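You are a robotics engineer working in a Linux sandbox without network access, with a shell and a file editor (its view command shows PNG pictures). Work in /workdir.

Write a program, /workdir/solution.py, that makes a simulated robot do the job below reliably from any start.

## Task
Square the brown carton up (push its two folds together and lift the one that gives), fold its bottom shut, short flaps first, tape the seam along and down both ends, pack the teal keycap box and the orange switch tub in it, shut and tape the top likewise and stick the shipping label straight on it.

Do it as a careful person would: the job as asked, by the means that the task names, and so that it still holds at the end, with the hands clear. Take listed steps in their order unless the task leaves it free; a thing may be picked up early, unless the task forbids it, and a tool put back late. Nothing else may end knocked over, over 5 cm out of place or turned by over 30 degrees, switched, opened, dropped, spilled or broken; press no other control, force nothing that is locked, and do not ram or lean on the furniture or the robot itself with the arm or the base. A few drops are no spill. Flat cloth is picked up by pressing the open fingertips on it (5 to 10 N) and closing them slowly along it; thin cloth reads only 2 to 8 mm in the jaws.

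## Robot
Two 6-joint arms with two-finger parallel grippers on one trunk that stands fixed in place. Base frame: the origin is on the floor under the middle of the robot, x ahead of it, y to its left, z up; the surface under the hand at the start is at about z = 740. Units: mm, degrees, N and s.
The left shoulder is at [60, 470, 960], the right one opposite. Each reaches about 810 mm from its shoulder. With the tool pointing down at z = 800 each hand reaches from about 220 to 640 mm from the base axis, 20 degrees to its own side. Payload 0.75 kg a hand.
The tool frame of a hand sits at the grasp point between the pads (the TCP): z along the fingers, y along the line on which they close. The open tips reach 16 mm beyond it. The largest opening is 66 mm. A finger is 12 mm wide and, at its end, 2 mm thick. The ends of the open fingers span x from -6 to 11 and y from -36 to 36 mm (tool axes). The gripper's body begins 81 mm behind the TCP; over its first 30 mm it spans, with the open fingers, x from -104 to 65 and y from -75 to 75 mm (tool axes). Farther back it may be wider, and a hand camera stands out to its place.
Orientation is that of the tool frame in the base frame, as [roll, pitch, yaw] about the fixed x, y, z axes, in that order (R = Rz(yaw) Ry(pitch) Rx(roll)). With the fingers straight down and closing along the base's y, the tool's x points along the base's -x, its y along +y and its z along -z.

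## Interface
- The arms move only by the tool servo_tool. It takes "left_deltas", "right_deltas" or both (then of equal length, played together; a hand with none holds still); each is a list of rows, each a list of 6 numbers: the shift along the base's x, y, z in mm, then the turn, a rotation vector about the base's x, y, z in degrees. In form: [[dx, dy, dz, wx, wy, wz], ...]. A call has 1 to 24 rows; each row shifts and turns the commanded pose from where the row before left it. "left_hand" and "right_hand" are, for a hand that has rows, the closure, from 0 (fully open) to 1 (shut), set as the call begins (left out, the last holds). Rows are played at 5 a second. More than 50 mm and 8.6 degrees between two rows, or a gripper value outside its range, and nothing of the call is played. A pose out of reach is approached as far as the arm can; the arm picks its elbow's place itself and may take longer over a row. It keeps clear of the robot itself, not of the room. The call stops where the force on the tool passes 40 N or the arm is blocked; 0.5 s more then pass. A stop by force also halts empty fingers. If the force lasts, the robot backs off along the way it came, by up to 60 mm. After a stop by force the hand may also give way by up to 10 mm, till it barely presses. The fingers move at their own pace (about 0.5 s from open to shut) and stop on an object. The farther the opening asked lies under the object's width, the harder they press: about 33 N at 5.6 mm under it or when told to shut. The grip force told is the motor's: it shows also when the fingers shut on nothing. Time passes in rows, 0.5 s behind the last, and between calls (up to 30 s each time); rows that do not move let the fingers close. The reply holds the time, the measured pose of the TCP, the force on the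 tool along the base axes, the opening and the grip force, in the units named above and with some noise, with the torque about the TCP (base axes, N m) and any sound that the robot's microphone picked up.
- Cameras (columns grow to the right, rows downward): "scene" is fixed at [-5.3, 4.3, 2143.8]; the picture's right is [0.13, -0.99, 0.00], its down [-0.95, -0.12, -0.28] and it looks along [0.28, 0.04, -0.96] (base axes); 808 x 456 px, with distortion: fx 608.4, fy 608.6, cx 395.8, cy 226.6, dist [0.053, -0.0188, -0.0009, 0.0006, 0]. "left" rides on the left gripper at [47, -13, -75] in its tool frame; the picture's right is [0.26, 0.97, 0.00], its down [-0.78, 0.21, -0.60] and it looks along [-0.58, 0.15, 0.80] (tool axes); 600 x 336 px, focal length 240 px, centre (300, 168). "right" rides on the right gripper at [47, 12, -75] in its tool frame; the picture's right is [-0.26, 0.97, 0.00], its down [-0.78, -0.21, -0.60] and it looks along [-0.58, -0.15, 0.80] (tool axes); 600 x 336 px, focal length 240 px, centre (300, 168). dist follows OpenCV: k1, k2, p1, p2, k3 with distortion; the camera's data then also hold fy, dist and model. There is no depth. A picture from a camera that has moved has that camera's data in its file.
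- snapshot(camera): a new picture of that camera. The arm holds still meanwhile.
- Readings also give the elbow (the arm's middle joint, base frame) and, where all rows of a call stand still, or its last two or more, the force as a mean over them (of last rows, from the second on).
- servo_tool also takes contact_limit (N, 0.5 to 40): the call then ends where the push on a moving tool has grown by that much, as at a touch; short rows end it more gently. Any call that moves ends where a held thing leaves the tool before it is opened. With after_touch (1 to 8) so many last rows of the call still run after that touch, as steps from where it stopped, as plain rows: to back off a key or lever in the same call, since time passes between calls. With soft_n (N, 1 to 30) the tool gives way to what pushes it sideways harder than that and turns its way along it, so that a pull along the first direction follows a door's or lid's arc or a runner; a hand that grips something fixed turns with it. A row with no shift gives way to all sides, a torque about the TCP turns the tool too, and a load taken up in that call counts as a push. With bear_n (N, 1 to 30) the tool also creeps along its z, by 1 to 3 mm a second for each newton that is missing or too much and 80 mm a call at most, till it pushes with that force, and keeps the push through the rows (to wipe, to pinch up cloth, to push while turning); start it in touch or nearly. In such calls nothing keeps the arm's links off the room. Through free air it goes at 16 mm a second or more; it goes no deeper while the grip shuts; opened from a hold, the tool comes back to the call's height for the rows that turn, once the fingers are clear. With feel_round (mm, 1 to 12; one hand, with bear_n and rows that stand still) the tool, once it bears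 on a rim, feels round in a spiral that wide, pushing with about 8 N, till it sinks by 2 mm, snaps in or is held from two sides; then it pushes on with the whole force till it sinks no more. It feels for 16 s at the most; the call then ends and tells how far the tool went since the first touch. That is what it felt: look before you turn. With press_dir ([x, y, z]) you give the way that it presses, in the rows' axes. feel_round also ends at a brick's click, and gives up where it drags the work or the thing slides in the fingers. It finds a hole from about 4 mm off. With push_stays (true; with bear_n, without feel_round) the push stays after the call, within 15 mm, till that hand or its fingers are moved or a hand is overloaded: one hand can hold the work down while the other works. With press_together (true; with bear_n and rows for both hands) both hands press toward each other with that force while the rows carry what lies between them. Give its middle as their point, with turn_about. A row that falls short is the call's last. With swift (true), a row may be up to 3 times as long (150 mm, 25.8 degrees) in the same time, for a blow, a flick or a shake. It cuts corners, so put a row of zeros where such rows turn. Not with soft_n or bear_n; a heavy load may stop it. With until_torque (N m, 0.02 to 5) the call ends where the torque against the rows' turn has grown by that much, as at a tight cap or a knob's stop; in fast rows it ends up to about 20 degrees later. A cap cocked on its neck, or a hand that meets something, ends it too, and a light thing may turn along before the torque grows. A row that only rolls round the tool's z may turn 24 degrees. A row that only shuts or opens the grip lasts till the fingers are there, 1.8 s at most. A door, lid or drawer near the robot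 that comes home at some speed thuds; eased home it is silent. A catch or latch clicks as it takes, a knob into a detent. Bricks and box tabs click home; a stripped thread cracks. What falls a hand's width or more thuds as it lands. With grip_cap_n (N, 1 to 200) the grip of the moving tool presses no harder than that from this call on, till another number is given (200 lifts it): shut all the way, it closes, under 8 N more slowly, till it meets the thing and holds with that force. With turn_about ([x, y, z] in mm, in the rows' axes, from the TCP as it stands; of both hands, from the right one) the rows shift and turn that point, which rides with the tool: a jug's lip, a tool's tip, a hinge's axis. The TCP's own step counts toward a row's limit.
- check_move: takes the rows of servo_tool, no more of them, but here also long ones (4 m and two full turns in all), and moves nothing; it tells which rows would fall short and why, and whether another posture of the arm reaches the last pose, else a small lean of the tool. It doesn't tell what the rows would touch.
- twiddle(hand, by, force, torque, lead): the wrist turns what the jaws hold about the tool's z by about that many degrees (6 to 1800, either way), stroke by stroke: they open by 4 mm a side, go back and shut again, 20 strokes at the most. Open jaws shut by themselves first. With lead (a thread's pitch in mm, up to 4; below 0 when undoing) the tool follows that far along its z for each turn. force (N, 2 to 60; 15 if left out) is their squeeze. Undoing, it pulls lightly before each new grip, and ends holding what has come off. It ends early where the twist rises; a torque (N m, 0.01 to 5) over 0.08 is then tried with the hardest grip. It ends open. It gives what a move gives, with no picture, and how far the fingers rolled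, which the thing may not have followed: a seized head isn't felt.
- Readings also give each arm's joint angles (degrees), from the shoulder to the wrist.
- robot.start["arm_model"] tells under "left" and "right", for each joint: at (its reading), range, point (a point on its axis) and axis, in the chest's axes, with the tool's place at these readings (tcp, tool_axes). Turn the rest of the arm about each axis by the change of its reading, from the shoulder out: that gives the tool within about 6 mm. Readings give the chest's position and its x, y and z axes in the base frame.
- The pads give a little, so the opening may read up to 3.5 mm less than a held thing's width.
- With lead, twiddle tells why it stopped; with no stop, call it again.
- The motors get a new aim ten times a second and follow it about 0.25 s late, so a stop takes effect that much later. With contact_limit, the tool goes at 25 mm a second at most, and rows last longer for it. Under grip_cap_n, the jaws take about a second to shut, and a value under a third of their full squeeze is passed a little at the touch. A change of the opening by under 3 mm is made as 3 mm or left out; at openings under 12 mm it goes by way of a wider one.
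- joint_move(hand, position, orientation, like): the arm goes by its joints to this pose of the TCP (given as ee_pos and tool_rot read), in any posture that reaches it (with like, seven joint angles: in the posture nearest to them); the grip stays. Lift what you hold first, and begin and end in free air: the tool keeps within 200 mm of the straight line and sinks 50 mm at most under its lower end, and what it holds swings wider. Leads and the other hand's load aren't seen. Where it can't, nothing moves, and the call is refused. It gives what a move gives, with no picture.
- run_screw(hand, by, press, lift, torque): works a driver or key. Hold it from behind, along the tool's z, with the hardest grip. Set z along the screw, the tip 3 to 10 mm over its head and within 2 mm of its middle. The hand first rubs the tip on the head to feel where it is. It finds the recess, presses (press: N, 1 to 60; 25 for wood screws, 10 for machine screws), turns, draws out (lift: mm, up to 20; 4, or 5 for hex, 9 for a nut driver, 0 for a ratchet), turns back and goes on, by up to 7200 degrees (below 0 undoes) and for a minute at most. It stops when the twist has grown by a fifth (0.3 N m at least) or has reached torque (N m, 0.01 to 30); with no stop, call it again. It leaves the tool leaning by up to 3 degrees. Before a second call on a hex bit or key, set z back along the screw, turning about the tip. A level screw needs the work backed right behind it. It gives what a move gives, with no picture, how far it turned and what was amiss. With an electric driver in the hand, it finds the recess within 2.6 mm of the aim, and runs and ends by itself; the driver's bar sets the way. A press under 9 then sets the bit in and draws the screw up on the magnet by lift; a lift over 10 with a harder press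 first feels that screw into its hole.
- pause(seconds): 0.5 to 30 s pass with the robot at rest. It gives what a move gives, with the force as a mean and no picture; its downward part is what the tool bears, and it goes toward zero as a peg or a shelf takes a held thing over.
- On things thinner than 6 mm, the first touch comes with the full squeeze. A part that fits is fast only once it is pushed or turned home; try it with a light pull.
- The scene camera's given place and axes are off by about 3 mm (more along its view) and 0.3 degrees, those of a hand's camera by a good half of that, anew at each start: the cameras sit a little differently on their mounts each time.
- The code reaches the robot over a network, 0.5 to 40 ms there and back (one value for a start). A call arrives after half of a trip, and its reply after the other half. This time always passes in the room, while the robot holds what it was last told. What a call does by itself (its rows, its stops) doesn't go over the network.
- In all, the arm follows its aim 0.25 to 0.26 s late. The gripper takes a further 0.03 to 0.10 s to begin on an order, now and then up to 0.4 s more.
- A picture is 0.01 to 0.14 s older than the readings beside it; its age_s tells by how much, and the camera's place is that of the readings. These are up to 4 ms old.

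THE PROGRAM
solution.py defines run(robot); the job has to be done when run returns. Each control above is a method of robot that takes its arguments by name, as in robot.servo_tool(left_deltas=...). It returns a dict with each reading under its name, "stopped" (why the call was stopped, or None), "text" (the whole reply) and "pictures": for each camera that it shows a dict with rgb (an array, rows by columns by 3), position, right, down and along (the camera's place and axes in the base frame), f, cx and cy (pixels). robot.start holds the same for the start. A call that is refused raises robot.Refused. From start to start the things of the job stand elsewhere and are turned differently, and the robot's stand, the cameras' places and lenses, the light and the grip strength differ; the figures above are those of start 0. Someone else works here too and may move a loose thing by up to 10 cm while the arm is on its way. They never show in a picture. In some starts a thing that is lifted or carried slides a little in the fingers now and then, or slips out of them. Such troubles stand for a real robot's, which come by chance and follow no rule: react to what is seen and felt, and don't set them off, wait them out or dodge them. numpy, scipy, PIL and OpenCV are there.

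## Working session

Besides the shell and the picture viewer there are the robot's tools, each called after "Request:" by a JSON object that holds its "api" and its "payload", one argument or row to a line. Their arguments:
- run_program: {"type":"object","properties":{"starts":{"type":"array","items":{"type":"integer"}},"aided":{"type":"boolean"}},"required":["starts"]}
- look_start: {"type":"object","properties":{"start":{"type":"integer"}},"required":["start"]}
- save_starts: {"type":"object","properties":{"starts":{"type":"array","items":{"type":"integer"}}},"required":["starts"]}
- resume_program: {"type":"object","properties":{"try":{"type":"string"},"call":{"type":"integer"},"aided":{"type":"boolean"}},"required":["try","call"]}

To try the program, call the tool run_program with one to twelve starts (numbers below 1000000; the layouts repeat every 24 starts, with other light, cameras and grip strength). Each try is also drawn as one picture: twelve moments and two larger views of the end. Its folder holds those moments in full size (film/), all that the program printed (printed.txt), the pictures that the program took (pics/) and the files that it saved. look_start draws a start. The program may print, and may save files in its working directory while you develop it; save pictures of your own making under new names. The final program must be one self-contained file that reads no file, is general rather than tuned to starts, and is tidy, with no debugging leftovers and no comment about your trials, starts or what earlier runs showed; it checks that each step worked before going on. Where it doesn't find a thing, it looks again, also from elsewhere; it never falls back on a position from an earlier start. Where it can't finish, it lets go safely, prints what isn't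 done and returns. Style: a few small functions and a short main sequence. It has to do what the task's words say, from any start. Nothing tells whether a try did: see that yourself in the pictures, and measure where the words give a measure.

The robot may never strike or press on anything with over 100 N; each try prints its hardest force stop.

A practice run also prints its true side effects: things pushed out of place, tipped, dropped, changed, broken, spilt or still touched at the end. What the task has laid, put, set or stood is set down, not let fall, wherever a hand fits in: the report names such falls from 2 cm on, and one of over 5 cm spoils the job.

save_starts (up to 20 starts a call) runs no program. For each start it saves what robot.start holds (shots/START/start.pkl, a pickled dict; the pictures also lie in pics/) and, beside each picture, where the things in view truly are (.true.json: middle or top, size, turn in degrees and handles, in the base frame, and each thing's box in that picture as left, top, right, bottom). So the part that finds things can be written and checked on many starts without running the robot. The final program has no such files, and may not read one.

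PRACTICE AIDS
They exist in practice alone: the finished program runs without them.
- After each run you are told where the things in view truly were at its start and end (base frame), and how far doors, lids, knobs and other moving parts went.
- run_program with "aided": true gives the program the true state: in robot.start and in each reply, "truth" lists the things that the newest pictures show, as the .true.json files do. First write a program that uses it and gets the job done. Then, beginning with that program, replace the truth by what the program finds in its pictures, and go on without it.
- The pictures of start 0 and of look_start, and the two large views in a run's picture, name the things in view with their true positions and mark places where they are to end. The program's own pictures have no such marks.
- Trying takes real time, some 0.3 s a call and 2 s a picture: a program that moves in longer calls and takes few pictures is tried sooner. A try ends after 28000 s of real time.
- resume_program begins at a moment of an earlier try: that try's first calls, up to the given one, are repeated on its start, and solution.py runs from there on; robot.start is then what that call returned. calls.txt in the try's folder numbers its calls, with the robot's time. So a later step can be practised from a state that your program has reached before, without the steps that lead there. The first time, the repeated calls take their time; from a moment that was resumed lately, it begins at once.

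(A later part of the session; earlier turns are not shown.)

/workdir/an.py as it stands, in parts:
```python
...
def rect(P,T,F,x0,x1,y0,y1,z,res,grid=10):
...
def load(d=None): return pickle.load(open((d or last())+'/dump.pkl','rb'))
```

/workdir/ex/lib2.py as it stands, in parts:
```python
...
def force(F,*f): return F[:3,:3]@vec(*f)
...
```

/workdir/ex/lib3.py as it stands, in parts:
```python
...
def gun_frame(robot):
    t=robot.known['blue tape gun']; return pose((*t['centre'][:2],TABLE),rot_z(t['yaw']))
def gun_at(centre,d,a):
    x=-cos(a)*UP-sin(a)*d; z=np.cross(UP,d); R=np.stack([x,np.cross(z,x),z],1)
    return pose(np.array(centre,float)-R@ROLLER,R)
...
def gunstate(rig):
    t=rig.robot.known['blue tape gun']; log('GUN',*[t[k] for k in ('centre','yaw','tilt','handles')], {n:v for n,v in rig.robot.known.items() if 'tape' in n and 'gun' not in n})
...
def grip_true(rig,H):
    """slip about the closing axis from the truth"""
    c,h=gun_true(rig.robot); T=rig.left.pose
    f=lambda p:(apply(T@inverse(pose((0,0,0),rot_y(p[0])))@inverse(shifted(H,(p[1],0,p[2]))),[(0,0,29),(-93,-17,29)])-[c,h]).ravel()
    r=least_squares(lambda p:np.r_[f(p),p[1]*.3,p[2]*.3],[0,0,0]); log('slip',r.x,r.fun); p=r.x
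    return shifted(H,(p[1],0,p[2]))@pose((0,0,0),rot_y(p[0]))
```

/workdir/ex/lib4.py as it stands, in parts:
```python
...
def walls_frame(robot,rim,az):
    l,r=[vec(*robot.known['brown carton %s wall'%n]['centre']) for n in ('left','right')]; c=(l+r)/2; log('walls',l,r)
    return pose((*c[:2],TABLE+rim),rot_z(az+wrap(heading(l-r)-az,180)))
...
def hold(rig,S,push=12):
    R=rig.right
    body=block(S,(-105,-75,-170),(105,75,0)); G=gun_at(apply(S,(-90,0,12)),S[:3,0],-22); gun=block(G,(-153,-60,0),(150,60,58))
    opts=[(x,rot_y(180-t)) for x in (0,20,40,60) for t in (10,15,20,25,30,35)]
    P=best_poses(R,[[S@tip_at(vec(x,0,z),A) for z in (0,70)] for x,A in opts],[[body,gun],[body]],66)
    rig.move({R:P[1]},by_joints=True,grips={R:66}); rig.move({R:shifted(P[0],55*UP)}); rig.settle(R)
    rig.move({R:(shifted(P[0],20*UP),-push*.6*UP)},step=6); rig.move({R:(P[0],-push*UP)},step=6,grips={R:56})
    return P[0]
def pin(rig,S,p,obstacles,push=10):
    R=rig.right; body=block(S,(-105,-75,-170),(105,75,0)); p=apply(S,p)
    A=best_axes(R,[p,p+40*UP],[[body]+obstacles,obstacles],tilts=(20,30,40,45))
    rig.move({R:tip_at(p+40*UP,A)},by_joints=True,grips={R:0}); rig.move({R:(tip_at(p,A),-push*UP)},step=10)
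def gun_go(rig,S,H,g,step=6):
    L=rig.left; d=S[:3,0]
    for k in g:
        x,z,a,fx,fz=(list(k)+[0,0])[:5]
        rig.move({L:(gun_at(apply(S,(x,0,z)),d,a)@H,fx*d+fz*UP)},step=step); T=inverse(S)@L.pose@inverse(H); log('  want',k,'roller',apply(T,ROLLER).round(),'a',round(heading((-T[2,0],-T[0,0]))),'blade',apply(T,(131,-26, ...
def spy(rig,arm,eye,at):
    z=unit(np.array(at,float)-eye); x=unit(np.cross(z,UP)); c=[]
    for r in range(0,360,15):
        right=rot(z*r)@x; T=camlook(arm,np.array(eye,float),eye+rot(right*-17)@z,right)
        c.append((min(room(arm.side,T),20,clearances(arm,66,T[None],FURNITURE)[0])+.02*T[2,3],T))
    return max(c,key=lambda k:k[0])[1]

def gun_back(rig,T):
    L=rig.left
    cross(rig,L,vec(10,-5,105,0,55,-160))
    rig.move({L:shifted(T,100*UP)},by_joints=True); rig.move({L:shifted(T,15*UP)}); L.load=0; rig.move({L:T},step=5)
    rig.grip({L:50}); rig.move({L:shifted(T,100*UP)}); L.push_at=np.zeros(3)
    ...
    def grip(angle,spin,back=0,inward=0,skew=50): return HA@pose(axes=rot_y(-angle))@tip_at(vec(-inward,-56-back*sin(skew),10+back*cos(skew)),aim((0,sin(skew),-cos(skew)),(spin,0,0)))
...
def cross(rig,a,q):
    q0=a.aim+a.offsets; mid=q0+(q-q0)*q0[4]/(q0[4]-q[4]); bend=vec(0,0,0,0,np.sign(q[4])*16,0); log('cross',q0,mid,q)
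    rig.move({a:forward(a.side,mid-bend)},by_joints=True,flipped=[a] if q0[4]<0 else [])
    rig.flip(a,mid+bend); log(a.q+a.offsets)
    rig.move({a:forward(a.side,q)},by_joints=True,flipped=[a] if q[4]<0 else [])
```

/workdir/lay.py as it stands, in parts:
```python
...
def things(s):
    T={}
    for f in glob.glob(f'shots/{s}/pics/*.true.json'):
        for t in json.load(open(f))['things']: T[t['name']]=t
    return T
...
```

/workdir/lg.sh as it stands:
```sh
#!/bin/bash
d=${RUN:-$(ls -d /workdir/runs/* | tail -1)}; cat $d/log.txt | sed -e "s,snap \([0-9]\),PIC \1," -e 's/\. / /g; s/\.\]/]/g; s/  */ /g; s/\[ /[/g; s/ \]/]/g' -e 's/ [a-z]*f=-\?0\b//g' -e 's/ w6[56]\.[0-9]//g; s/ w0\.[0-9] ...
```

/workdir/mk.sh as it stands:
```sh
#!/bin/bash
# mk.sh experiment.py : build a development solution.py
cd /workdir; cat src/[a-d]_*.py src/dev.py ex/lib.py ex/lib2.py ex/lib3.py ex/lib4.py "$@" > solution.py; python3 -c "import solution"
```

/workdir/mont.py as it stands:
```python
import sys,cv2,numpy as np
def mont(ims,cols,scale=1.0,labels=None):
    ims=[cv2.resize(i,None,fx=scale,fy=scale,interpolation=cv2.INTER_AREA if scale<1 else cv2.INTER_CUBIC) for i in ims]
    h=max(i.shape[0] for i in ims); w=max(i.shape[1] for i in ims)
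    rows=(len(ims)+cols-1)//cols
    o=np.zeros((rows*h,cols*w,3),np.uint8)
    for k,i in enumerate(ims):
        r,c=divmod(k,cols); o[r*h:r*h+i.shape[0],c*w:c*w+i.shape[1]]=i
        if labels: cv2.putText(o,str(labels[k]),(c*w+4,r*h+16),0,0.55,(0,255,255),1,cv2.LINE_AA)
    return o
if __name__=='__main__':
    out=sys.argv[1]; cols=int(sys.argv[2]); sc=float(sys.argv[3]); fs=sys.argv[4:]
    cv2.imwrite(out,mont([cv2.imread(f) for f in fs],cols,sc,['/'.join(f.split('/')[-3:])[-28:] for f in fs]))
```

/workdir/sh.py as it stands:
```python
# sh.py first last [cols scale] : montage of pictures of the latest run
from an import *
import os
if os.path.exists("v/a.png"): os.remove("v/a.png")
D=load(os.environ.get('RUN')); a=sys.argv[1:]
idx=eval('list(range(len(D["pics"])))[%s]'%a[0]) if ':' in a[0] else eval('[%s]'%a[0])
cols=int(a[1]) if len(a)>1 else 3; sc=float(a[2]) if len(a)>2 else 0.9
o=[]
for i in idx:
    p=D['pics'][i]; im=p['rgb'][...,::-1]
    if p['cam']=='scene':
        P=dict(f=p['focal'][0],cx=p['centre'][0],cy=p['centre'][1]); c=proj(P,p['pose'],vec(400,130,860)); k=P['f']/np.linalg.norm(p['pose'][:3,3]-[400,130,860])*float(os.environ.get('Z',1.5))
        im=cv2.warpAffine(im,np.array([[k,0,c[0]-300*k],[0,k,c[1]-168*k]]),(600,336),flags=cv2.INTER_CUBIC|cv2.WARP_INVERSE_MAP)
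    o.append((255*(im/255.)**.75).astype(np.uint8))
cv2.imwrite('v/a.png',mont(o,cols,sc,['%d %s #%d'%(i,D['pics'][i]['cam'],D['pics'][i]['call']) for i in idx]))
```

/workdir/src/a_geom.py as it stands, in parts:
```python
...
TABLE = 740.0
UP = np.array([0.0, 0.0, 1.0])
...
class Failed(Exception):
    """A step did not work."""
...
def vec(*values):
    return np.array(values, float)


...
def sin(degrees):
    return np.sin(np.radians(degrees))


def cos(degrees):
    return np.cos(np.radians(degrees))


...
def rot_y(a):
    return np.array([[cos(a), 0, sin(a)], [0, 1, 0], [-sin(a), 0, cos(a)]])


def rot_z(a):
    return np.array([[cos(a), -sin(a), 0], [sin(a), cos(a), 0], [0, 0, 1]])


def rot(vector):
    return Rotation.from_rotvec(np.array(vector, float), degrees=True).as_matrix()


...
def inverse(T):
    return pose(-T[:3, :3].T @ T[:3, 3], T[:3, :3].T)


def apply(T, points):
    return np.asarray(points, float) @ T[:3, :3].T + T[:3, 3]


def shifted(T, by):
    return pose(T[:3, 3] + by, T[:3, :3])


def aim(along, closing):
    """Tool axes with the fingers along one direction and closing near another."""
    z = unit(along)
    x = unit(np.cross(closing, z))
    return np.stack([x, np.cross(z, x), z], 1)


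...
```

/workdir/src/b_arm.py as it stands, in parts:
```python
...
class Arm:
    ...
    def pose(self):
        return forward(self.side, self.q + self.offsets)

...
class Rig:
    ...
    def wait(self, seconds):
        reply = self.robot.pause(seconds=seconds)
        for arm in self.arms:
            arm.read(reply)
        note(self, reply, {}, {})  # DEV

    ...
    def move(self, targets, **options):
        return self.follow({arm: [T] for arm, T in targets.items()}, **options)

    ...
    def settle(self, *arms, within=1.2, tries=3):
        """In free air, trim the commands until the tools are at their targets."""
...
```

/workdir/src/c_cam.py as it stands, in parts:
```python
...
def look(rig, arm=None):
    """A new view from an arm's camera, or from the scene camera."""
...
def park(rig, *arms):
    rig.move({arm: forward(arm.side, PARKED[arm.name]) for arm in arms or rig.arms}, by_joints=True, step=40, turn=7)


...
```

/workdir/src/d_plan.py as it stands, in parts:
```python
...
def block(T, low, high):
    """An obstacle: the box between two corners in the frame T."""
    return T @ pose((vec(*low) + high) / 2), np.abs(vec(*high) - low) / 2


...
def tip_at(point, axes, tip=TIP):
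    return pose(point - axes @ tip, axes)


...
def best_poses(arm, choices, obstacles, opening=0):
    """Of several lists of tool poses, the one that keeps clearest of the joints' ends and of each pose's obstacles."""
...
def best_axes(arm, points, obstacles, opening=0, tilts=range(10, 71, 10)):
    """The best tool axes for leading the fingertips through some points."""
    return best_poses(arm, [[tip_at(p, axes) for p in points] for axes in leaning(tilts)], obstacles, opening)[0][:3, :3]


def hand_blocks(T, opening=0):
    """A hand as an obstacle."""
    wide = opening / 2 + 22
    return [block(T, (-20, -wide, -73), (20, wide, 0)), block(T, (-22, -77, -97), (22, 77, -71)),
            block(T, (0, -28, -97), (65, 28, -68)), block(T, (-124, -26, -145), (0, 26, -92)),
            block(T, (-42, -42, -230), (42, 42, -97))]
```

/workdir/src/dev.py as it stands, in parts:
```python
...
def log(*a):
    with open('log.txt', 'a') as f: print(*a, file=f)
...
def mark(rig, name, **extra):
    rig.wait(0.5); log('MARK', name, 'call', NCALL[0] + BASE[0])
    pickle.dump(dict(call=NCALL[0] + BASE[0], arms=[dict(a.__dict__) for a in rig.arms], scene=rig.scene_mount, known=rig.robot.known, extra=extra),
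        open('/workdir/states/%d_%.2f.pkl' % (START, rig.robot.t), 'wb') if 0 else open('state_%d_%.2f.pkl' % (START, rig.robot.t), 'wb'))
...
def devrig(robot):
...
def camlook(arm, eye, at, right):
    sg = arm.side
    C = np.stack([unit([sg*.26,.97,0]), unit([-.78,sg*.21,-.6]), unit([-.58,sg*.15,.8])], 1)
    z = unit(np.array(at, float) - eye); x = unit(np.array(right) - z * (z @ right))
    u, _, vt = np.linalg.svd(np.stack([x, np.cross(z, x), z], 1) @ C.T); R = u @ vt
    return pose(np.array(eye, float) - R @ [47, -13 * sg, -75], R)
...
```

```bash
cd /workdir; cat >> ex/lib4.py <<'E'
def tape(rig,S,H):
    L,R=rig.arms; rig.heard=''
    P=hold(rig,S,20); look(rig); S=walls_frame(rig.robot,S[2,3]-TABLE,27); gun_go(rig,S,H,[(-128,-42,-15)]); look(rig); H=grip_true(rig,H); gun_go(rig,S,H,[(-128,-42,-15)])
    for yaw in (0,3,-3,6,-6):
        gun_go(rig,S@pose((-121,0,0),rot_z(yaw))@pose((121,0,0)),H,[(-118,-42,-15,4)])
        if rig.heard: break
    else: raise Failed('no catch')
    log('CAUGHT',yaw); S2=S@pose((-121,0,0),rot_z(yaw))@pose((121,0,0))
    gun_go(rig,S2,H,[(-117,-20,-15,3.5,3),(-117,0,-15,3,3)]); gun_go(rig,S,H,[(-113,11,-20,2,2),(-103,15,-22,1,0),(-85,12,-22,1,-6)]); look(rig); grip_true(rig,H)
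    rig.move({R:shifted(P,60*UP)},step=12); rig.move({R:shifted(P,60*UP-170*S[:3,1])})
    gun_go(rig,S,H,[(-40,12,-15,1,-10),(20,12,0,1,-10),(80,12,0,1,-10)],step=10); look(rig); grip_true(rig,H)
    G=gun_at(apply(S,(80,0,12)),S[:3,0],0); pin(rig,S,(-50,-45,0),[block(G,(-153,-60,0),(150,60,58))]+hand_blocks(G@H))
    gun_go(rig,S,H,[(100,12,15,1,-8),(118,13,35,1,-3),(130,0,55),(130,-42,60),(120,-42,60,-3),(119,-50,58,-3)]+[(119,-50,a,-3,0) for a in (42,36,30)]+[(150,-50,35),(160,90,10)]); look(rig)
    rig.move({R:shifted(R.pose,60*UP)}); park(rig,R)
def watch(rig,arm,at,dist=260,tilts=(0,20,35),ways=range(0,360,30),blocks=[]):
    c=[]
    for t in tilts:
        for w in ways:
            A=rot_z(w)@rot_y(180-t)
            for r in range(0,360,30):
                B=A@rot_z(r); c.append([camlook(arm,np.array(at,float)-dist*B[:,2],np.array(at,float)-dist*B[:,2]+rot(B[:,0]*-15)@B[:,2],B[:,0])])
    T=best_poses(arm,c,[blocks],66)[0]; rig.move({arm:T},by_joints=True,grips={arm:66}); rig.wait(.5); return look(rig,arm)
def take_label(rig,S):
    R=rig.right; t=rig.robot.known['shipping label']; F=pose(t['centre'],rot_z(t['yaw']+90)); X['F']=F
    feeder=block(F,(-26,-60,-75),(92,60,0)); body=block(S,(-109,-79,-98),(109,79,0))
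    opts=[tip_at(vec(-36,y,0),rot_z(k)@rot_y(t)@aim((1,0,0),(0,0,s))) for y,ks in ((0,(-20,0,20)),(-22,(20,35,50))) for k in ks for t in (25,30,35) for s in (1,-1)]
    back=lambda T,d:T@pose((0,0,-d))
    P=best_poses(R,[[F@H,back(F@H,45),S@pose((0,0,6),rot_z(e))@H,back(S@pose((0,0,6),rot_z(e))@H,40)] for H in opts for e in (0,180)],[[body]]*4,14)
    H=inverse(F)@P[0]; log('H',H)
    rig.move({R:shifted(P[1],70*UP)},by_joints=True,grips={R:22}); rig.move({R:P[1]}); rig.settle(R); look(rig,R)
    rig.move({R:P[0]},step=6); rig.settle(R); look(rig,R); rig.grip({R:0}); look(rig,R); labelstate(rig)
    for k in range(1,5):
        rig.move({R:shifted(P[0],force(F,-8*k,0,20*k))},step=6); look(rig); labelstate(rig)
    look(rig,R)
    return H,P[2]
def labelstate(rig): log('LABEL',rig.robot.known['shipping label'])
E
cat > ex/e23.py <<'E'
def main(robot):
    rig=devrig(robot); L,R=rig.arms; look(rig); S,H,G0=X['S'],X['H'],X['G0']; H=grip_true(rig,H)
    tape(rig,S,H); gun_back(rig,G0); look(rig); gunstate(rig)
    G=gun_frame(robot); watch(rig,L,apply(G,(0,0,50)),260,(0,)); watch(rig,L,apply(G,(90,-30,50)),170,(0,)); watch(rig,L,apply(G,(60,0,30)),230,(50,),(100,)); park(rig); look(rig)
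    S=walls_frame(robot,98,27); watch(rig,R,S[:3,3],260,(0,)); mark(rig,'top taped')
    H,P=take_label(rig,S); mark(rig,'label',H=H,P=P,S=S)
E
./mk.sh ex/e23.py
```

```text
(no output)
```

Request:
{"api": "resume_program", "payload": {
  "try": "061_start9",
  "call": 478,
  "aided": true
}}

```text
start 9: the program ran to its end; ended at 944 s after 90 calls; force stops 0; side effects: parcel label is still touched; picture: runs/064_start9/film.png
truly, at the start (base frame, mm): teal keycap box middle [364.0, -174.0, 756.0], turned 49.0 degrees; brown carton inside top [472.0, 248.0, 818.0], turned -95.0 degrees; orange switch tub middle [513.0, -202.0, 771.0], turned -179.0 degrees; shipping label middle [604.0, -105.0, 815.0], turned -90.0 degrees; brown carton right bottom flap middle [417.0, 72.0, 744.0], turned to -0.0 degrees (shut 90.0, open 0.0); brown carton back bottom flap middle [415.0, 103.0, 751.0], turned to 0.0 degrees (shut 90.0, open 0.0); brown carton front bottom flap middle [428.0, 252.0, 742.0], turned to 0.0 degrees (shut 90.0, open 0.0); brown carton left bottom flap middle [434.0, 282.0, 748.0], turned to 0.0 degrees (shut 90.0, open 0.0); brown carton back wall middle [499.0, 96.0, 751.0], turned to 178.0 degrees (shut 90.0, open 0.0); label feeder middle [637.0, -105.0, 777.0], turned -90.0 degrees; brown carton left wall middle [514.0, 275.0, 748.0], turned to 2.0 degrees (shut 90.0, open 0.0); brown carton back top flap middle [583.0, 89.0, 751.0], turned to 0.0 degrees (shut 90.0, open 0.0); brown carton front top flap middle [595.0, 238.0, 742.0], turned to 0.0 degrees (shut 90.0, open 0.0); brown carton left top flap middle [593.0, 269.0, 748.0], turned to 0.0 degrees (shut 90.0, open 0.0)
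truly, at the end (base frame, mm): shipping label middle [562.0, -109.0, 873.0], turned -90.0 degrees; brown carton back top flap middle [410.0, -18.0, 836.0], turned to 90.3 degrees (shut 90.0, open 0.0); brown carton back wall middle [424.0, -55.0, 792.0], turned to 91.7 degrees (shut 90.0, open 0.0); label feeder middle [637.0, -105.0, 777.0], turned -90.0 degrees; brown carton front top flap middle [378.0, 52.0, 834.0], turned to 89.8 degrees (shut 90.0, open 0.0); brown carton left top flap middle [330.0, -7.0, 831.0], turned to 90.0 degrees (shut 90.0, open 0.0); brown carton left wall middle [295.0, -23.0, 790.0], turned to 88.3 degrees (shut 90.0, open 0.0); blue tape gun middle [478.0, 505.0, 769.0], turned 12.0 degrees; sticker roll middle [416.0, -500.0, 752.0], turned 90.0 degrees
truly, parts that move: brown carton right bottom flap turns from 90 (shut) to 0 (open) degrees: -0 at the start, -0 to 89.6 on the way, 89.6 at the end; brown carton back bottom flap turns from 90 (shut) to 0 (open) degrees: 0 at the start, 0 to 0 on the way, 0 at the end; brown carton front bottom flap turns from 90 (shut) to 0 (open) degrees: 0 at the start, 0 to 0 on the way, 0 at the end; brown carton left bottom flap turns from 90 (shut) to 0 (open) degrees: 0 at the start, 0 to 0 on the way, 0 at the end; brown carton back wall turns from 90 (shut) to 0 (open) degrees: 178 at the start, 91.7 to 178 on the way, 91.7 at the end; brown carton left wall turns from 90 (shut) to 0 (open) degrees: 2 at the start, 2 to 88.3 on the way, 88.3 at the end; brown carton back top flap turns from 90 (shut) to 0 (open) degrees: 0 at the start, 0 to 90.3 on the way, 90.3 at the end; brown carton front top flap turns from 90 (shut) to 0 (open) degrees: 0 at the start, 0 to 89.9 on the way, 89.8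 at the end
```

```bash
cd /workdir; W=190 ./lg.sh | grep  'slip\|MARK\|FAIL\|GUN\|CAU\|LABEL\|plan' | sed 's/ C\[.*//; s/blade.*//' | head -40; W=100 ./lg.sh | tail -22 | grep ' r p'; Z=1 python3 sh.py 7: 4 .75
```

```text
slip [-7.1 0.1 -1.5] [-0.9 -0.4 0 -1.6 -0.8 -0.8 0 -0.4]
plan right 17 gap 29 [57 49 53 -6 70 37] [0.16, 0.07, -0.98]
slip [0.6 0.8 0.2] [-2.1 -0.8 -0.2 -1.8 -0.7 -0.9 0.2 0.1]
CAUGHT 0
slip [1 -0.8 0.2] [-2.3 -0.9 -0.4 -2.4 -0.9 -1.4 -0.2 0.1]
slip [0.9 -1.6 1.1] [-2.4 -0.9 0.4 -1.9 -0.7 -0.1 -0.5 0.3]
plan right 19 gap 23 [46 28 97 34 38 -9] [0.0, 0.5, -0.87]
GUN [478.0, 505.0, 769.0] 12.0 0 [[390.0, 469.0, 769.0]] {}
plan left 19 gap 266 [-9 31 66 8 103 6] [-0.32, -0.18, -0.93]
plan left 18 gap 176 [-13 40 68 22 78 57] [-0.0, -0.37, -0.93]
plan left 17 gap 168 [16 42 66 -25 86 106] [-0.08, 0.47, -0.88]
plan right 17 gap 278 [50 34 52 14 77 124] [-0.0, 0.37, -0.93]
MARK top taped call 547
plan right 11 gap 13 [48 46 82 -79 38 19] [0.82, 0.0, -0.57]
LABEL {'name': 'shipping label', 'centre': [607.0, -105.0, 825.0], 'size': [76.0, 100.0, 0.0], 'yaw': -90.0, 'tilt': 1, 'foot_top_z': [815.0, 835.0]}
LABEL {'name': 'shipping label', 'centre': [596.0, -109.0, 830.0], 'size': [76.0, 100.0, 0.0], 'yaw': -90.0, 'tilt': 15, 'foot_top_z': [815.0, 846.0]}
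LABEL {'name': 'shipping label', 'centre': [584.0, -109.0, 841.0], 'size': [76.0, 100.0, 0.0], 'yaw': -90.0, 'tilt': 31, 'foot_top_z': [815.0, 866.0]}
LABEL {'name': 'shipping label', 'centre': [570.0, -109.0, 853.0], 'size': [76.0, 100.0, 0.0], 'yaw': -90.0, 'tilt': 43, 'foot_top_z': [820.0, 886.0]}
LABEL {'name': 'shipping label', 'centre': [562.0, -108.0, 873.0], 'size': [76.0, 100.0, 0.0], 'yaw': -90.0, 'tilt': 44, 'foot_top_z': [840.0, 906.0]}
MARK label call 568
#75 n1 r p[554 -104 821] e[-1 -1 -3 0 0 0] F[-1 0 2] w21.9 | btf=90 ftf=89 ltf=90 lw=88 
#76 n1 r p[555 -104 824] e[0 -1 0 0 0 0] F[0 0 -4] w21.9 | btf=90 ftf=89 ltf=90 lw=88 
#77 n1 r p[556 -100 827] e[1 3 2 0 0 0] F[1 1 -4] w21.9 | btf=90 ftf=89 ltf=90 lw=88 
#79 n1 r p[559 -99 835] e[4 4 11 1 -1 0] F[1 0 0] | btf=90 ftf=89 ltf=90 lw=88 
#81 n4 r p[549 -102 846] e[2 0 1 0 0 0] F[7 7 -4] | btf=90 ftf=89 ltf=90 lw=88 
#83 n4 r p[541 -102 866] e[2 1 2 0 0 0] F[8 6 -5] | btf=90 ftf=89 ltf=90 lw=88 
#85 n4 r p[532 -102 886] e[1 1 2 0 0 0] F[6 8 -5] | btf=90 ftf=89 ltf=90 lw=88 
#87 n4 r p[524 -102 906] e[1 1 2 0 0 0] F[6 6 -4] | btf=90 ftf=89 ltf=90 lw=88 
```

View /workdir/v/a.png

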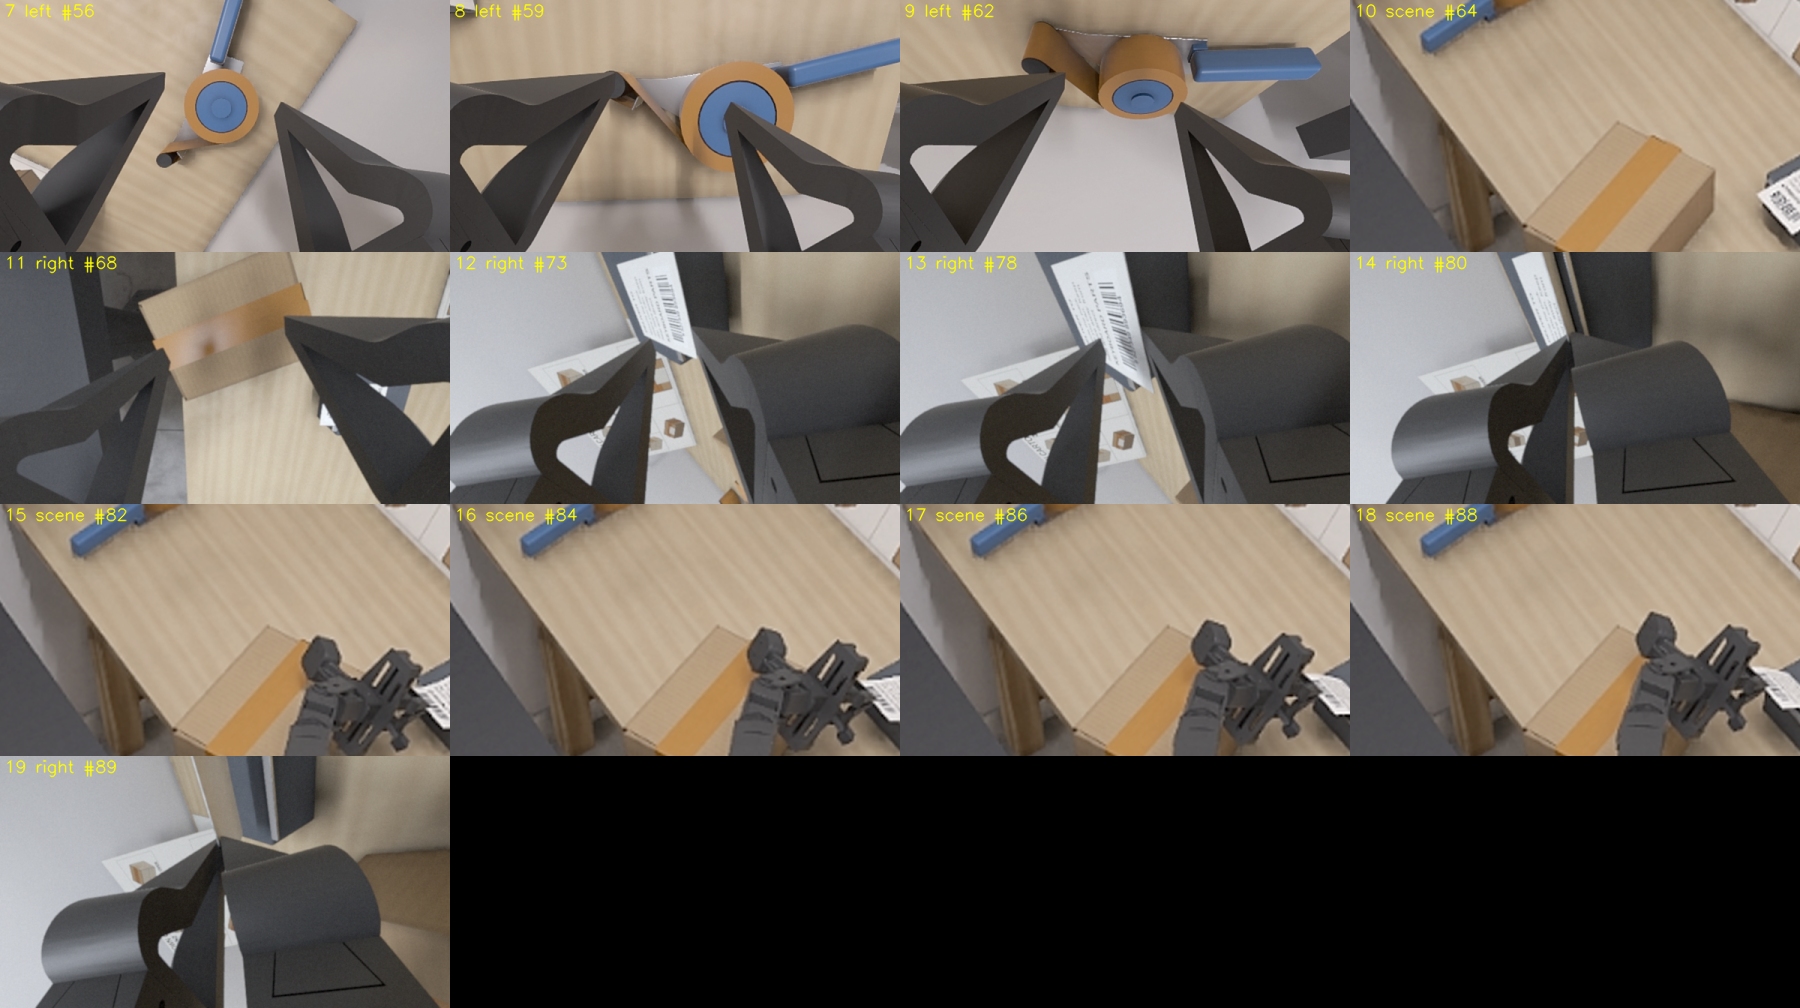

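```bash
cd /workdir; cp runs/064_start9/dump.pkl /tmp/d64.pkl; cat > ex/e24.py <<'E'
def main(robot):
    rig=devrig(robot); L,R=rig.arms; look(rig); S,H,P=X['S'],X['H'],X['P']
    E=shifted(P@inverse(H),-6*UP); log(E); body=block(S,(-109,-79,-98),(109,79,0))
    at=lambda k,z=0,x=0:E@shifted(H,(86-86*cos(k)+x,0,86*sin(k)+z))
    rig.move({R:shifted(R.target,40*UP)}); rig.move({R:at(44,40)},by_joints=True); rig.move({R:at(44,12)}); rig.settle(R); look(rig); labelstate(rig)
    watch(rig,L,apply(E,(0,0,20)),260,(35,50),blocks=hand_blocks(P)+hand_blocks(at(44,12))+[body]); labelstate(rig)
    for k in (44,30,18,6):
        rig.move({R:at(k)},step=5); look(rig,L); labelstate(rig)
    p=apply(E,(28,0,0)); A=best_axes(L,[p,p+40*UP],[[body]+hand_blocks(P)]*2,tilts=(10,20,30,40))
    rig.move({L:tip_at(p+60*UP,A)},by_joints=True,grips={L:0}); rig.move({L:tip_at(p+10*UP,A)}); rig.move({L:(tip_at(p,A),-8*UP)},step=5); look(rig); labelstate(rig)
    rig.grip({R:12}); look(rig,R); labelstate(rig)
    rig.move({R:at(6,4,-40)},step=5); look(rig,R); labelstate(rig); rig.move({R:at(6,60,-70)}); park(rig,R); look(rig); labelstate(rig)
    for x,y in ((-38,0),(-38,26),(0,26),(38,26),(38,-26),(0,-26),(-38,-26),(0,0)):
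        rig.move({L:shifted(L.target,15*UP)}); p=apply(E,(x,y,0)); rig.move({L:tip_at(p+15*UP,A)}); rig.move({L:(tip_at(p,A),-8*UP)},step=6)
    rig.move({L:shifted(L.target,80*UP)}); watch(rig,L,apply(E,(0,0,0)),220,(0,20)); watch(rig,L,apply(E,(0,0,0)),200,(60,70),blocks=[body]); labelstate(rig)
    rig.move({L:spy(rig,L,apply(S,(170,170,40)),apply(S,(105,0,-20)))},by_joints=True); look(rig,L); park(rig); look(rig)
E
./mk.sh ex/e24.py
```

```text
(no output)
```

Request:
{"api": "resume_program", "payload": {
  "try": "064_start9",
  "call": 568,
  "aided": true
}}

```text
start 9: the program ran to its end; ended at 1025 s after 68 calls; force stops 0; side effects: none; picture: runs/065_start9/film.png
truly, at the start (base frame, mm): teal keycap box middle [364.0, -174.0, 756.0], turned 49.0 degrees; brown carton inside top [472.0, 248.0, 818.0], turned -95.0 degrees; orange switch tub middle [513.0, -202.0, 771.0], turned -179.0 degrees; shipping label middle [604.0, -105.0, 815.0], turned -90.0 degrees; brown carton right bottom flap middle [417.0, 72.0, 744.0], turned to -0.0 degrees (shut 90.0, open 0.0); brown carton back bottom flap middle [415.0, 103.0, 751.0], turned to 0.0 degrees (shut 90.0, open 0.0); brown carton front bottom flap middle [428.0, 252.0, 742.0], turned to 0.0 degrees (shut 90.0, open 0.0); brown carton left bottom flap middle [434.0, 282.0, 748.0], turned to 0.0 degrees (shut 90.0, open 0.0); brown carton back wall middle [499.0, 96.0, 751.0], turned to 178.0 degrees (shut 90.0, open 0.0); label feeder middle [637.0, -105.0, 777.0], turned -90.0 degrees; brown carton left wall middle [514.0, 275.0, 748.0], turned to 2.0 degrees (shut 90.0, open 0.0); brown carton back top flap middle [583.0, 89.0, 751.0], turned to 0.0 degrees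 (shut 90.0, open 0.0); brown carton front top flap middle [595.0, 238.0, 742.0], turned to 0.0 degrees (shut 90.0, open 0.0); brown carton left top flap middle [593.0, 269.0, 748.0], turned to 0.0 degrees (shut 90.0, open 0.0)
truly, at the end (base frame, mm): brown carton middle [373.0, 84.0, 787.0], turned 17.0 degrees; shipping label middle [396.0, 6.0, 838.0], turned -74.0 degrees; sticker roll middle [416.0, -500.0, 752.0], turned 90.0 degrees; blue tape gun middle [484.0, 506.0, 769.0], turned 12.0 degrees; teal t-shirt middle [600.0, -755.0, 742.0], its own corners (two of the hem, then the upper outer ends) [[331.0, -586.0, 742.0], [350.0, -950.0, 743.0], [741.0, -1022.0, 743.0], [712.0, -474.0, 743.0]], the middle of its top edge [824.0, -743.0, 742.0], 100% lying open
truly, parts that move: brown carton right bottom flap turns from 90 (shut) to 0 (open) degrees: -0 at the start, -0 to 89.6 on the way, 89.6 at the end; brown carton back bottom flap turns from 90 (shut) to 0 (open) degrees: 0 at the start, 0 to 0 on the way, 0 at the end; brown carton front bottom flap turns from 90 (shut) to 0 (open) degrees: 0 at the start, 0 to 88.5 on the way, 88.4 at the end; brown carton left bottom flap turns from 90 (shut) to 0 (open) degrees: 0 at the start, 0 to 0 on the way, 0 at the end; brown carton back wall turns from 90 (shut) to 0 (open) degrees: 178 at the start, 91.7 to 178 on the way, 91.8 at the end; brown carton left wall turns from 90 (shut) to 0 (open) degrees: 2 at the start, 2 to 88.3 on the way, 88.2 at the end; brown carton back top flap turns from 90 (shut) to 0 (open) degrees: 0 at the start, 0 to 90.3 on the way, 90.1 at the end; brown carton front top flap turns from 90 (shut) to 0 (open) degrees: 0 at the start, 0 to 89.9 on the way, 89.8 at the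 end
```

```bash
cd /workdir; W=190 ./lg.sh | grep  'slip\|MARK\|FAIL\|GUN\|CAU\|LABEL\|plan\|heard' | sed 's/ C\[.*//; s/.name.*centre//; s/.size.*yaw//' | head -40; Z=1.1 python3 sh.py 1: 4 .75
```

```text
LABEL {': [407.0, 17.0, 883.0], ': -69.0, 'tilt': 44, 'foot_top_z': [849.0, 917.0]}
plan left 19 gap 68 [46 15 82 15 71 -6] [-0.02, -0.32, -0.95]
LABEL {': [406.0, 17.0, 881.0], ': -69.0, 'tilt': 44, 'foot_top_z': [847.0, 916.0]}
LABEL {': [407.0, 19.0, 873.0], ': -69.0, 'tilt': 43, 'foot_top_z': [840.0, 907.0]}
LABEL {': [402.0, 14.0, 863.0], ': -69.0, 'tilt': 31, 'foot_top_z': [836.0, 889.0]}
LABEL {': [398.0, 13.0, 855.0], ': -69.0, 'tilt': 20, 'foot_top_z': [836.0, 874.0]}
LABEL {': [396.0, 12.0, 847.0], ': -69.0, 'tilt': 1, 'foot_top_z': [836.0, 857.0]}
plan left 20 gap 22 [49 44 61 5 65 3] [0.04, -0.17, -0.98]
LABEL {': [396.0, 11.0, 847.0], ': -69.0, 'tilt': 1, 'foot_top_z': [836.0, 857.0]}
LABEL {': [394.0, 10.0, 843.0], ': -70.0, 'tilt': 10, 'foot_top_z': [836.0, 849.0]}
LABEL {': [394.0, 10.0, 840.0], ': -70.0, 'tilt': 6, 'foot_top_z': [836.0, 843.0]}
LABEL {': [394.0, 10.0, 838.0], ': -70.0, 'tilt': 3, 'foot_top_z': [836.0, 840.0]}
plan left 19 gap 268 [48 40 48 11 93 2] [-0.15, -0.1, -0.98]
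plan left 18 gap 38 [81 28 106 -78 61 10] [0.88, -0.08, -0.46]
LABEL {': [393.0, 10.0, 838.0], ': -70.0, 'tilt': 3, 'foot_top_z': [836.0, 840.0]}
```

View /workdir/v/a.png

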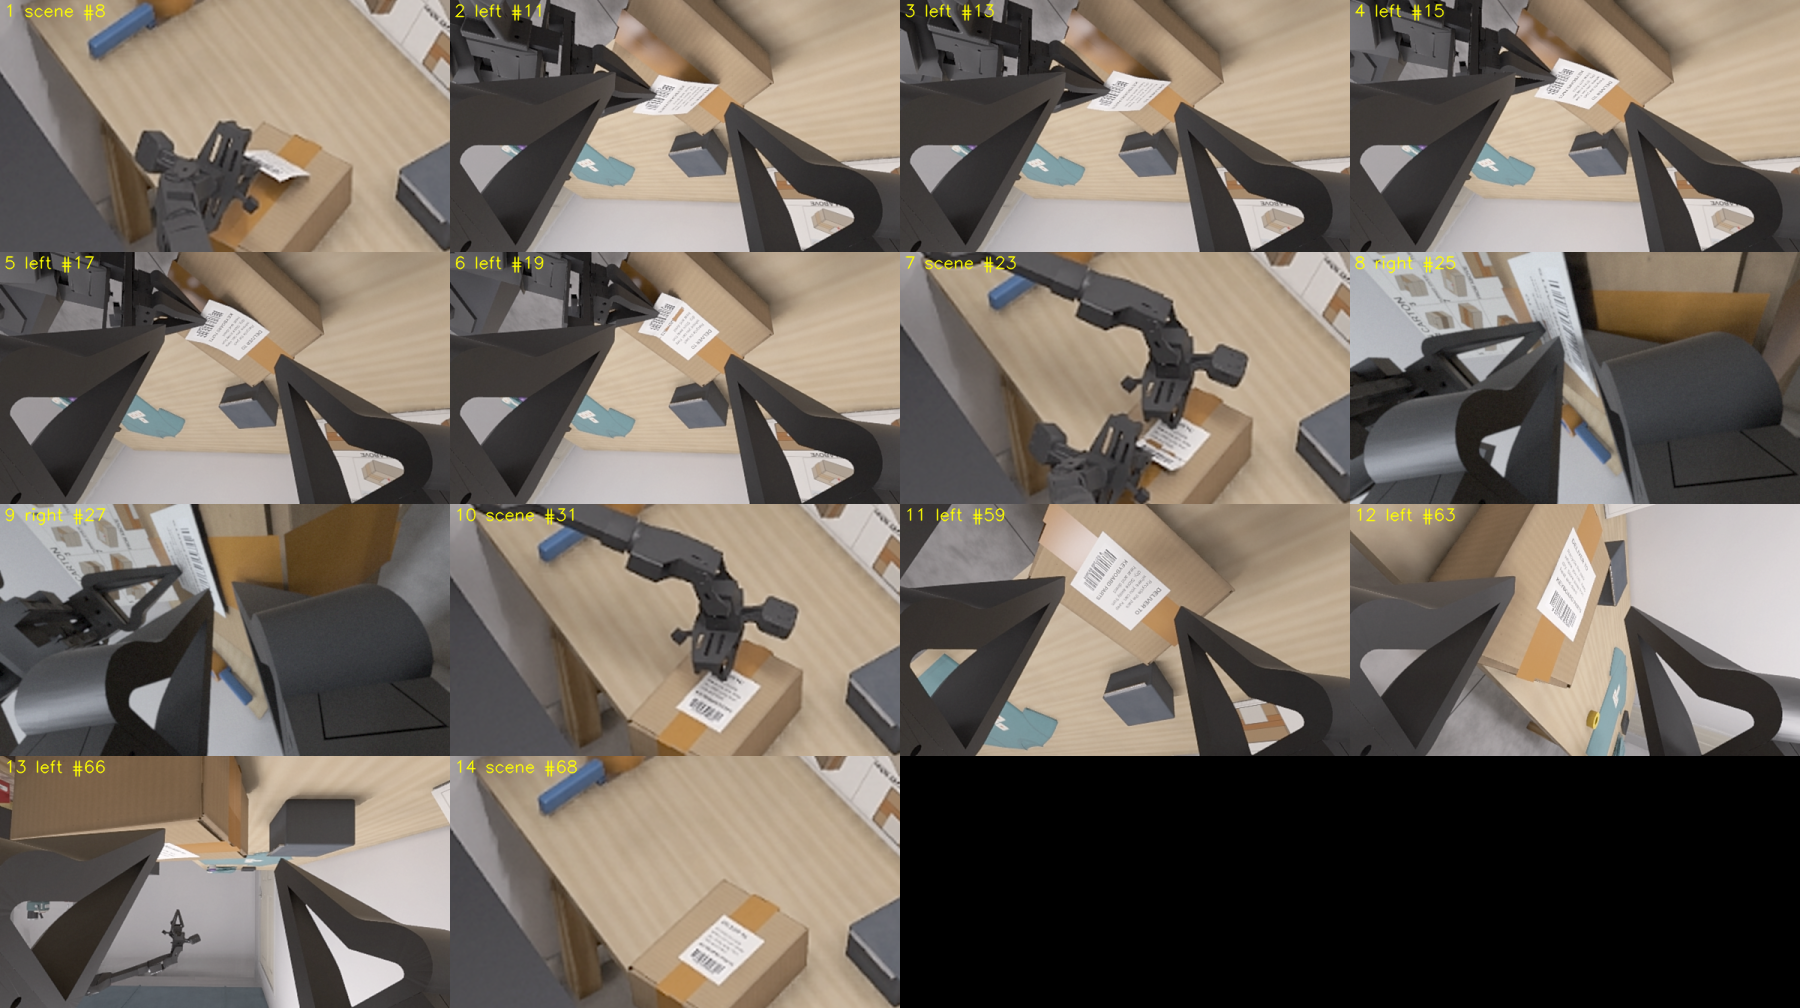

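```bash
cd /workdir; python3 - <<'E'
from an import *
D=load(); E=pickle.load(open('/tmp/d64.pkl','rb'))
def z(p,x0,y0,w,h,k): return cv2.resize((255*(p['rgb'][y0:y0+h,x0:x0+w,::-1]/255.)**.7).astype(np.uint8),None,fx=k,fy=k,interpolation=cv2.INTER_CUBIC)
a=z(D['pics'][13],220,0,200,160,3); b=z(D['pics'][12],140,130,200,160,3); c=z(E['pics'][11],250,0,200,160,3)
G=pose((478,505,740),rot_z(12)); o=[]
for i,h in ((7,55),(8,55),(8,3)):
    p=E['pics'][i]; P=dict(f=p['focal'][0],cx=p['centre'][0],cy=p['centre'][1],rgb=p['rgb']); o.append(rect(P,p['pose'],G,-130,170,-80,80,h,.5)); print(apply(inverse(G),p['pose'][:3,3]))
cv2.imwrite('v/a.png',np.vstack([np.hstack([a,b,c]),np.hstack(o)]))
for t in E['pics'][7]['truth']: print(t)
from lay import things
for n,t in things(9).items():
    if 'keycap' in n or 'tub' in n or 'leaflet' in n: print(t)
E
```

```text
[ -4.4  -2.3 314.9]
[ 83.8 -44.5 225. ]
[ 83.8 -44.5 225. ]
{'name': 'shipping label', 'centre': [604.0, -105.0, 815.0], 'size': [76.0, 100.0, 0.0], 'yaw': -90.0, 'tilt': 0, 'foot_top_z': [814.0, 816.0]}
{'name': 'blue tape gun', 'centre': [478.0, 505.0, 769.0], 'size': [307.0, 125.0, 58.0], 'yaw': 12.0, 'tilt': 0, 'foot_top_z': [740.0, 798.0], 'handles': [[390.0, 469.0, 769.0]]}
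{'name': 'sticker roll', 'centre': [416.0, -500.0, 752.0], 'size': [52.0, 52.0, 25.0], 'yaw': 90.0, 'tilt': 0, 'foot_top_z': [740.0, 765.0]}
{'name': 'teal t-shirt', 'centre': [600.0, -755.0, 742.0], 'corners': [[331.0, -586.0, 742.0], [350.0, -950.0, 743.0], [741.0, -1022.0, 743.0], [712.0, -474.0, 743.0]], 'top_z': 747.0, 'own_corners': [[331.0, -586.0, 742.0], [350.0, -950.0, 743.0], [741.0, -1022.0, 743.0], [712.0, -474.0, 743.0]], 'lies_open': 1.0, 'neck': [824.0, -743.0, 742.0]}
{'name': 'teal keycap box', 'centre': [364.0, -174.0, 756.0], 'size': [130.0, 50.0, 32.0], 'yaw': 49.0, 'tilt': 0, 'foot_top_z': [740.0, 772.0], 'box': [14, 0, 121, 75]}
{'name': 'orange switch tub', 'centre': [513.0, -202.0, 771.0], 'size': [54.0, 54.0, 62.0], 'yaw': -179.0, 'tilt': 0, 'foot_top_z': [740.0, 802.0], 'box': [15, 96, 79, 112]}
```

View /workdir/v/a.png

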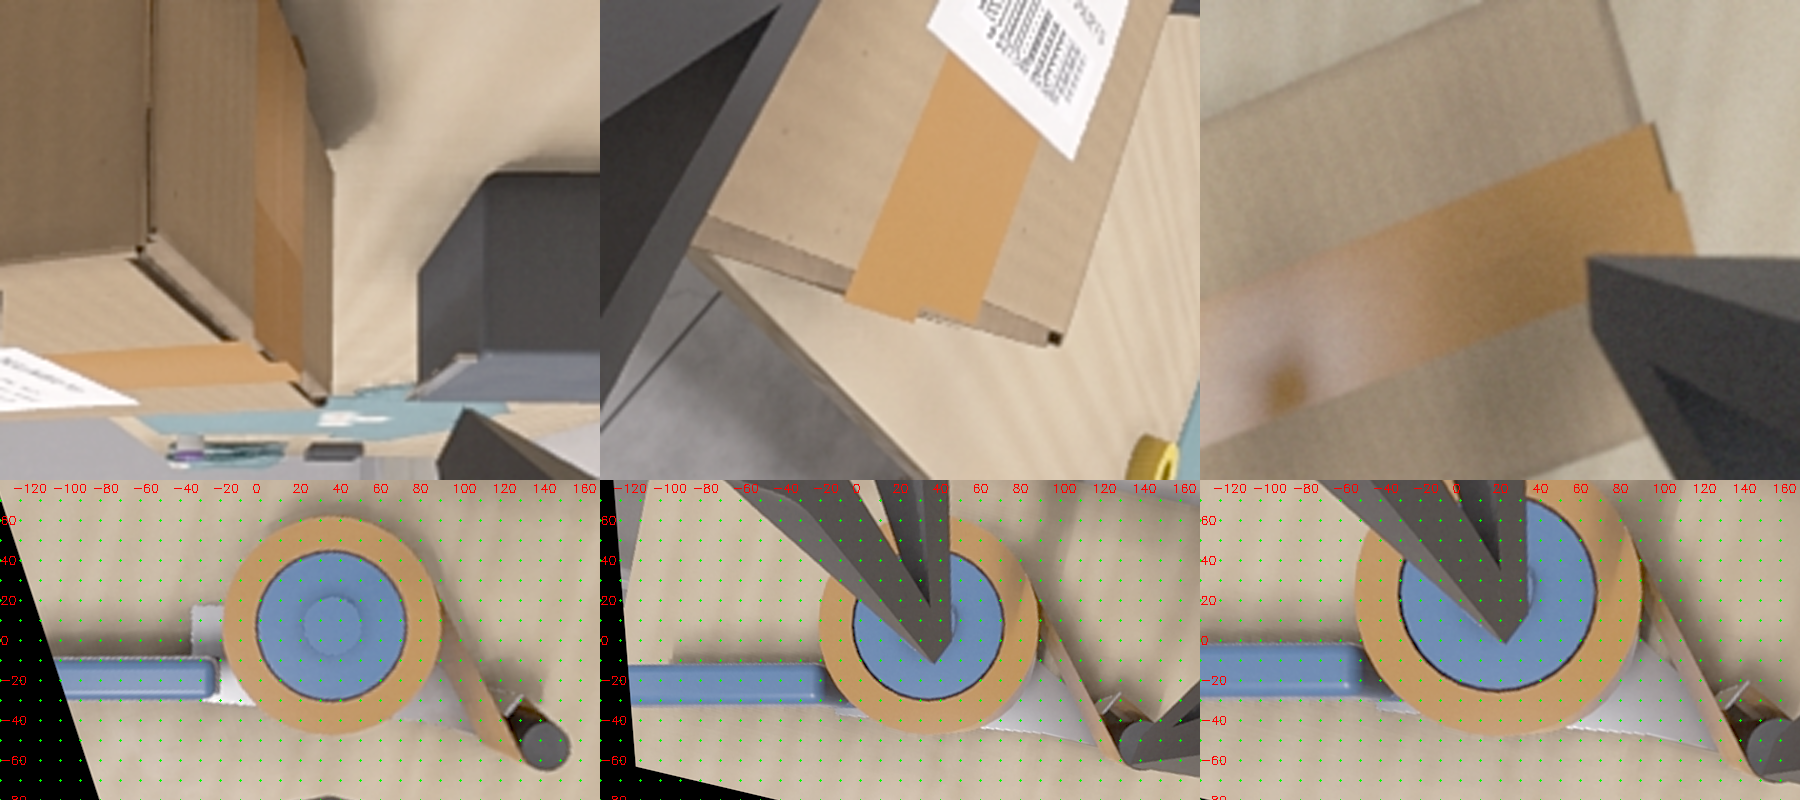

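```bash
cd /workdir; cat lay.py | head -20; python3 - <<'E'
from an import *
from lay import things
o=[]
for s in range(24):
    T=things(s); im=np.full((300,300,3),255,np.uint8); px=lambda p:(int((750-p[1])/4.2),int((1000-p[0])/3.4*0+(1050-p[0])/4.2))
    def box(c,yaw,w,h,col,x0=0):
        P=[np.array(c[:2])+rot_z(yaw)[:2,:2]@[x0+a*w/2,b*h/2] for a,b in ((-1,-1),(1,-1),(1,1),(-1,1))]; cv2.polylines(im,[np.array([px(p) for p in P])],True,col,1)
    for n,t in T.items():
        if 'size' in t and 'brown' not in n and 'shirt' not in n: box(t['centre'],t['yaw'],*t['size'][:2],(0,120,0) if 'key' in n or 'tub' in n else (200,0,0))
    t=T['brown carton inside']; u=rot_z(t['yaw'])[:,0]; c=vec(*t['top'][:2],0)+40*np.cross(UP,u); box(c,t['yaw'],362,239,(0,0,255),75); cv2.line(im,px(c+75*u),px(c+255*u),(0,0,255))
    cv2.line(im,px((170,750)),px((170,-700)),(0,0,0)); [cv2.circle(im,px((60,y)),4,0) for y in (470,-470)]; cv2.line(im,px((170,0)),px((400,0)),(200,200,200))
    cv2.putText(im,str(s),(5,45),0,.6,0); o.append(im[25:250])
cv2.imwrite('v/a.png',np.vstack([np.hstack(o[i:i+6]) for i in range(0,24,6)]))
E
```

```text
from an import *
import json
def things(s):
    T={}
    for f in glob.glob(f'shots/{s}/pics/*.true.json'):
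        for t in json.load(open(f))['things']: T[t['name']]=t
    return T
if __name__=='__main__':
  o=[]
  for s in range(24):
    st=pickle.load(open(f'shots/{s}/start.pkl','rb')); P=st['pictures']['scene']; T=things(s)
    im=rect(P,campose(P),pose((0,0,0),rot_z(-90)),-700,520,120,800,740,3.6,0)
    px=lambda p:(int((700-p[1])/3.6),int((800-p[0])/3.6))
    def box(c,sz,yaw,col):
        R=rot_z(yaw)[:2,:2]; cv2.polylines(im,[np.array([px(np.array(c[:2])+R@(np.array(sz[:2])/2*k)) for k in([1,1],[1,-1],[-1,-1],[-1,1])])],True,col,1)
    for n,col in(('teal keycap box',(255,255,0)),('orange switch tub',(0,128,255)),('label feeder',(0,0,0)),('shipping label',(255,255,255)),('blue tape gun',(255,0,0))):
        if n in T: box(T[n]['centre'],T[n]['size'],T[n]['yaw'],col)
    t=T['brown carton inside']; u=rot_z(t['yaw'])[:,0]; v=np.cross(UP,u); c=np.array(t['top'])+40*v
    box(c+75*u,(360,241),t['yaw'],(0,0,255)); cv2.circle(im,px(c+255*u),4,(0,255,0),-1); cv2.circle(im,px((380,0)),3,(255,0,255),-1)
    o.append(im); print(s,(c+75*u)[:2].round(),t['yaw'],end=' | ')
```

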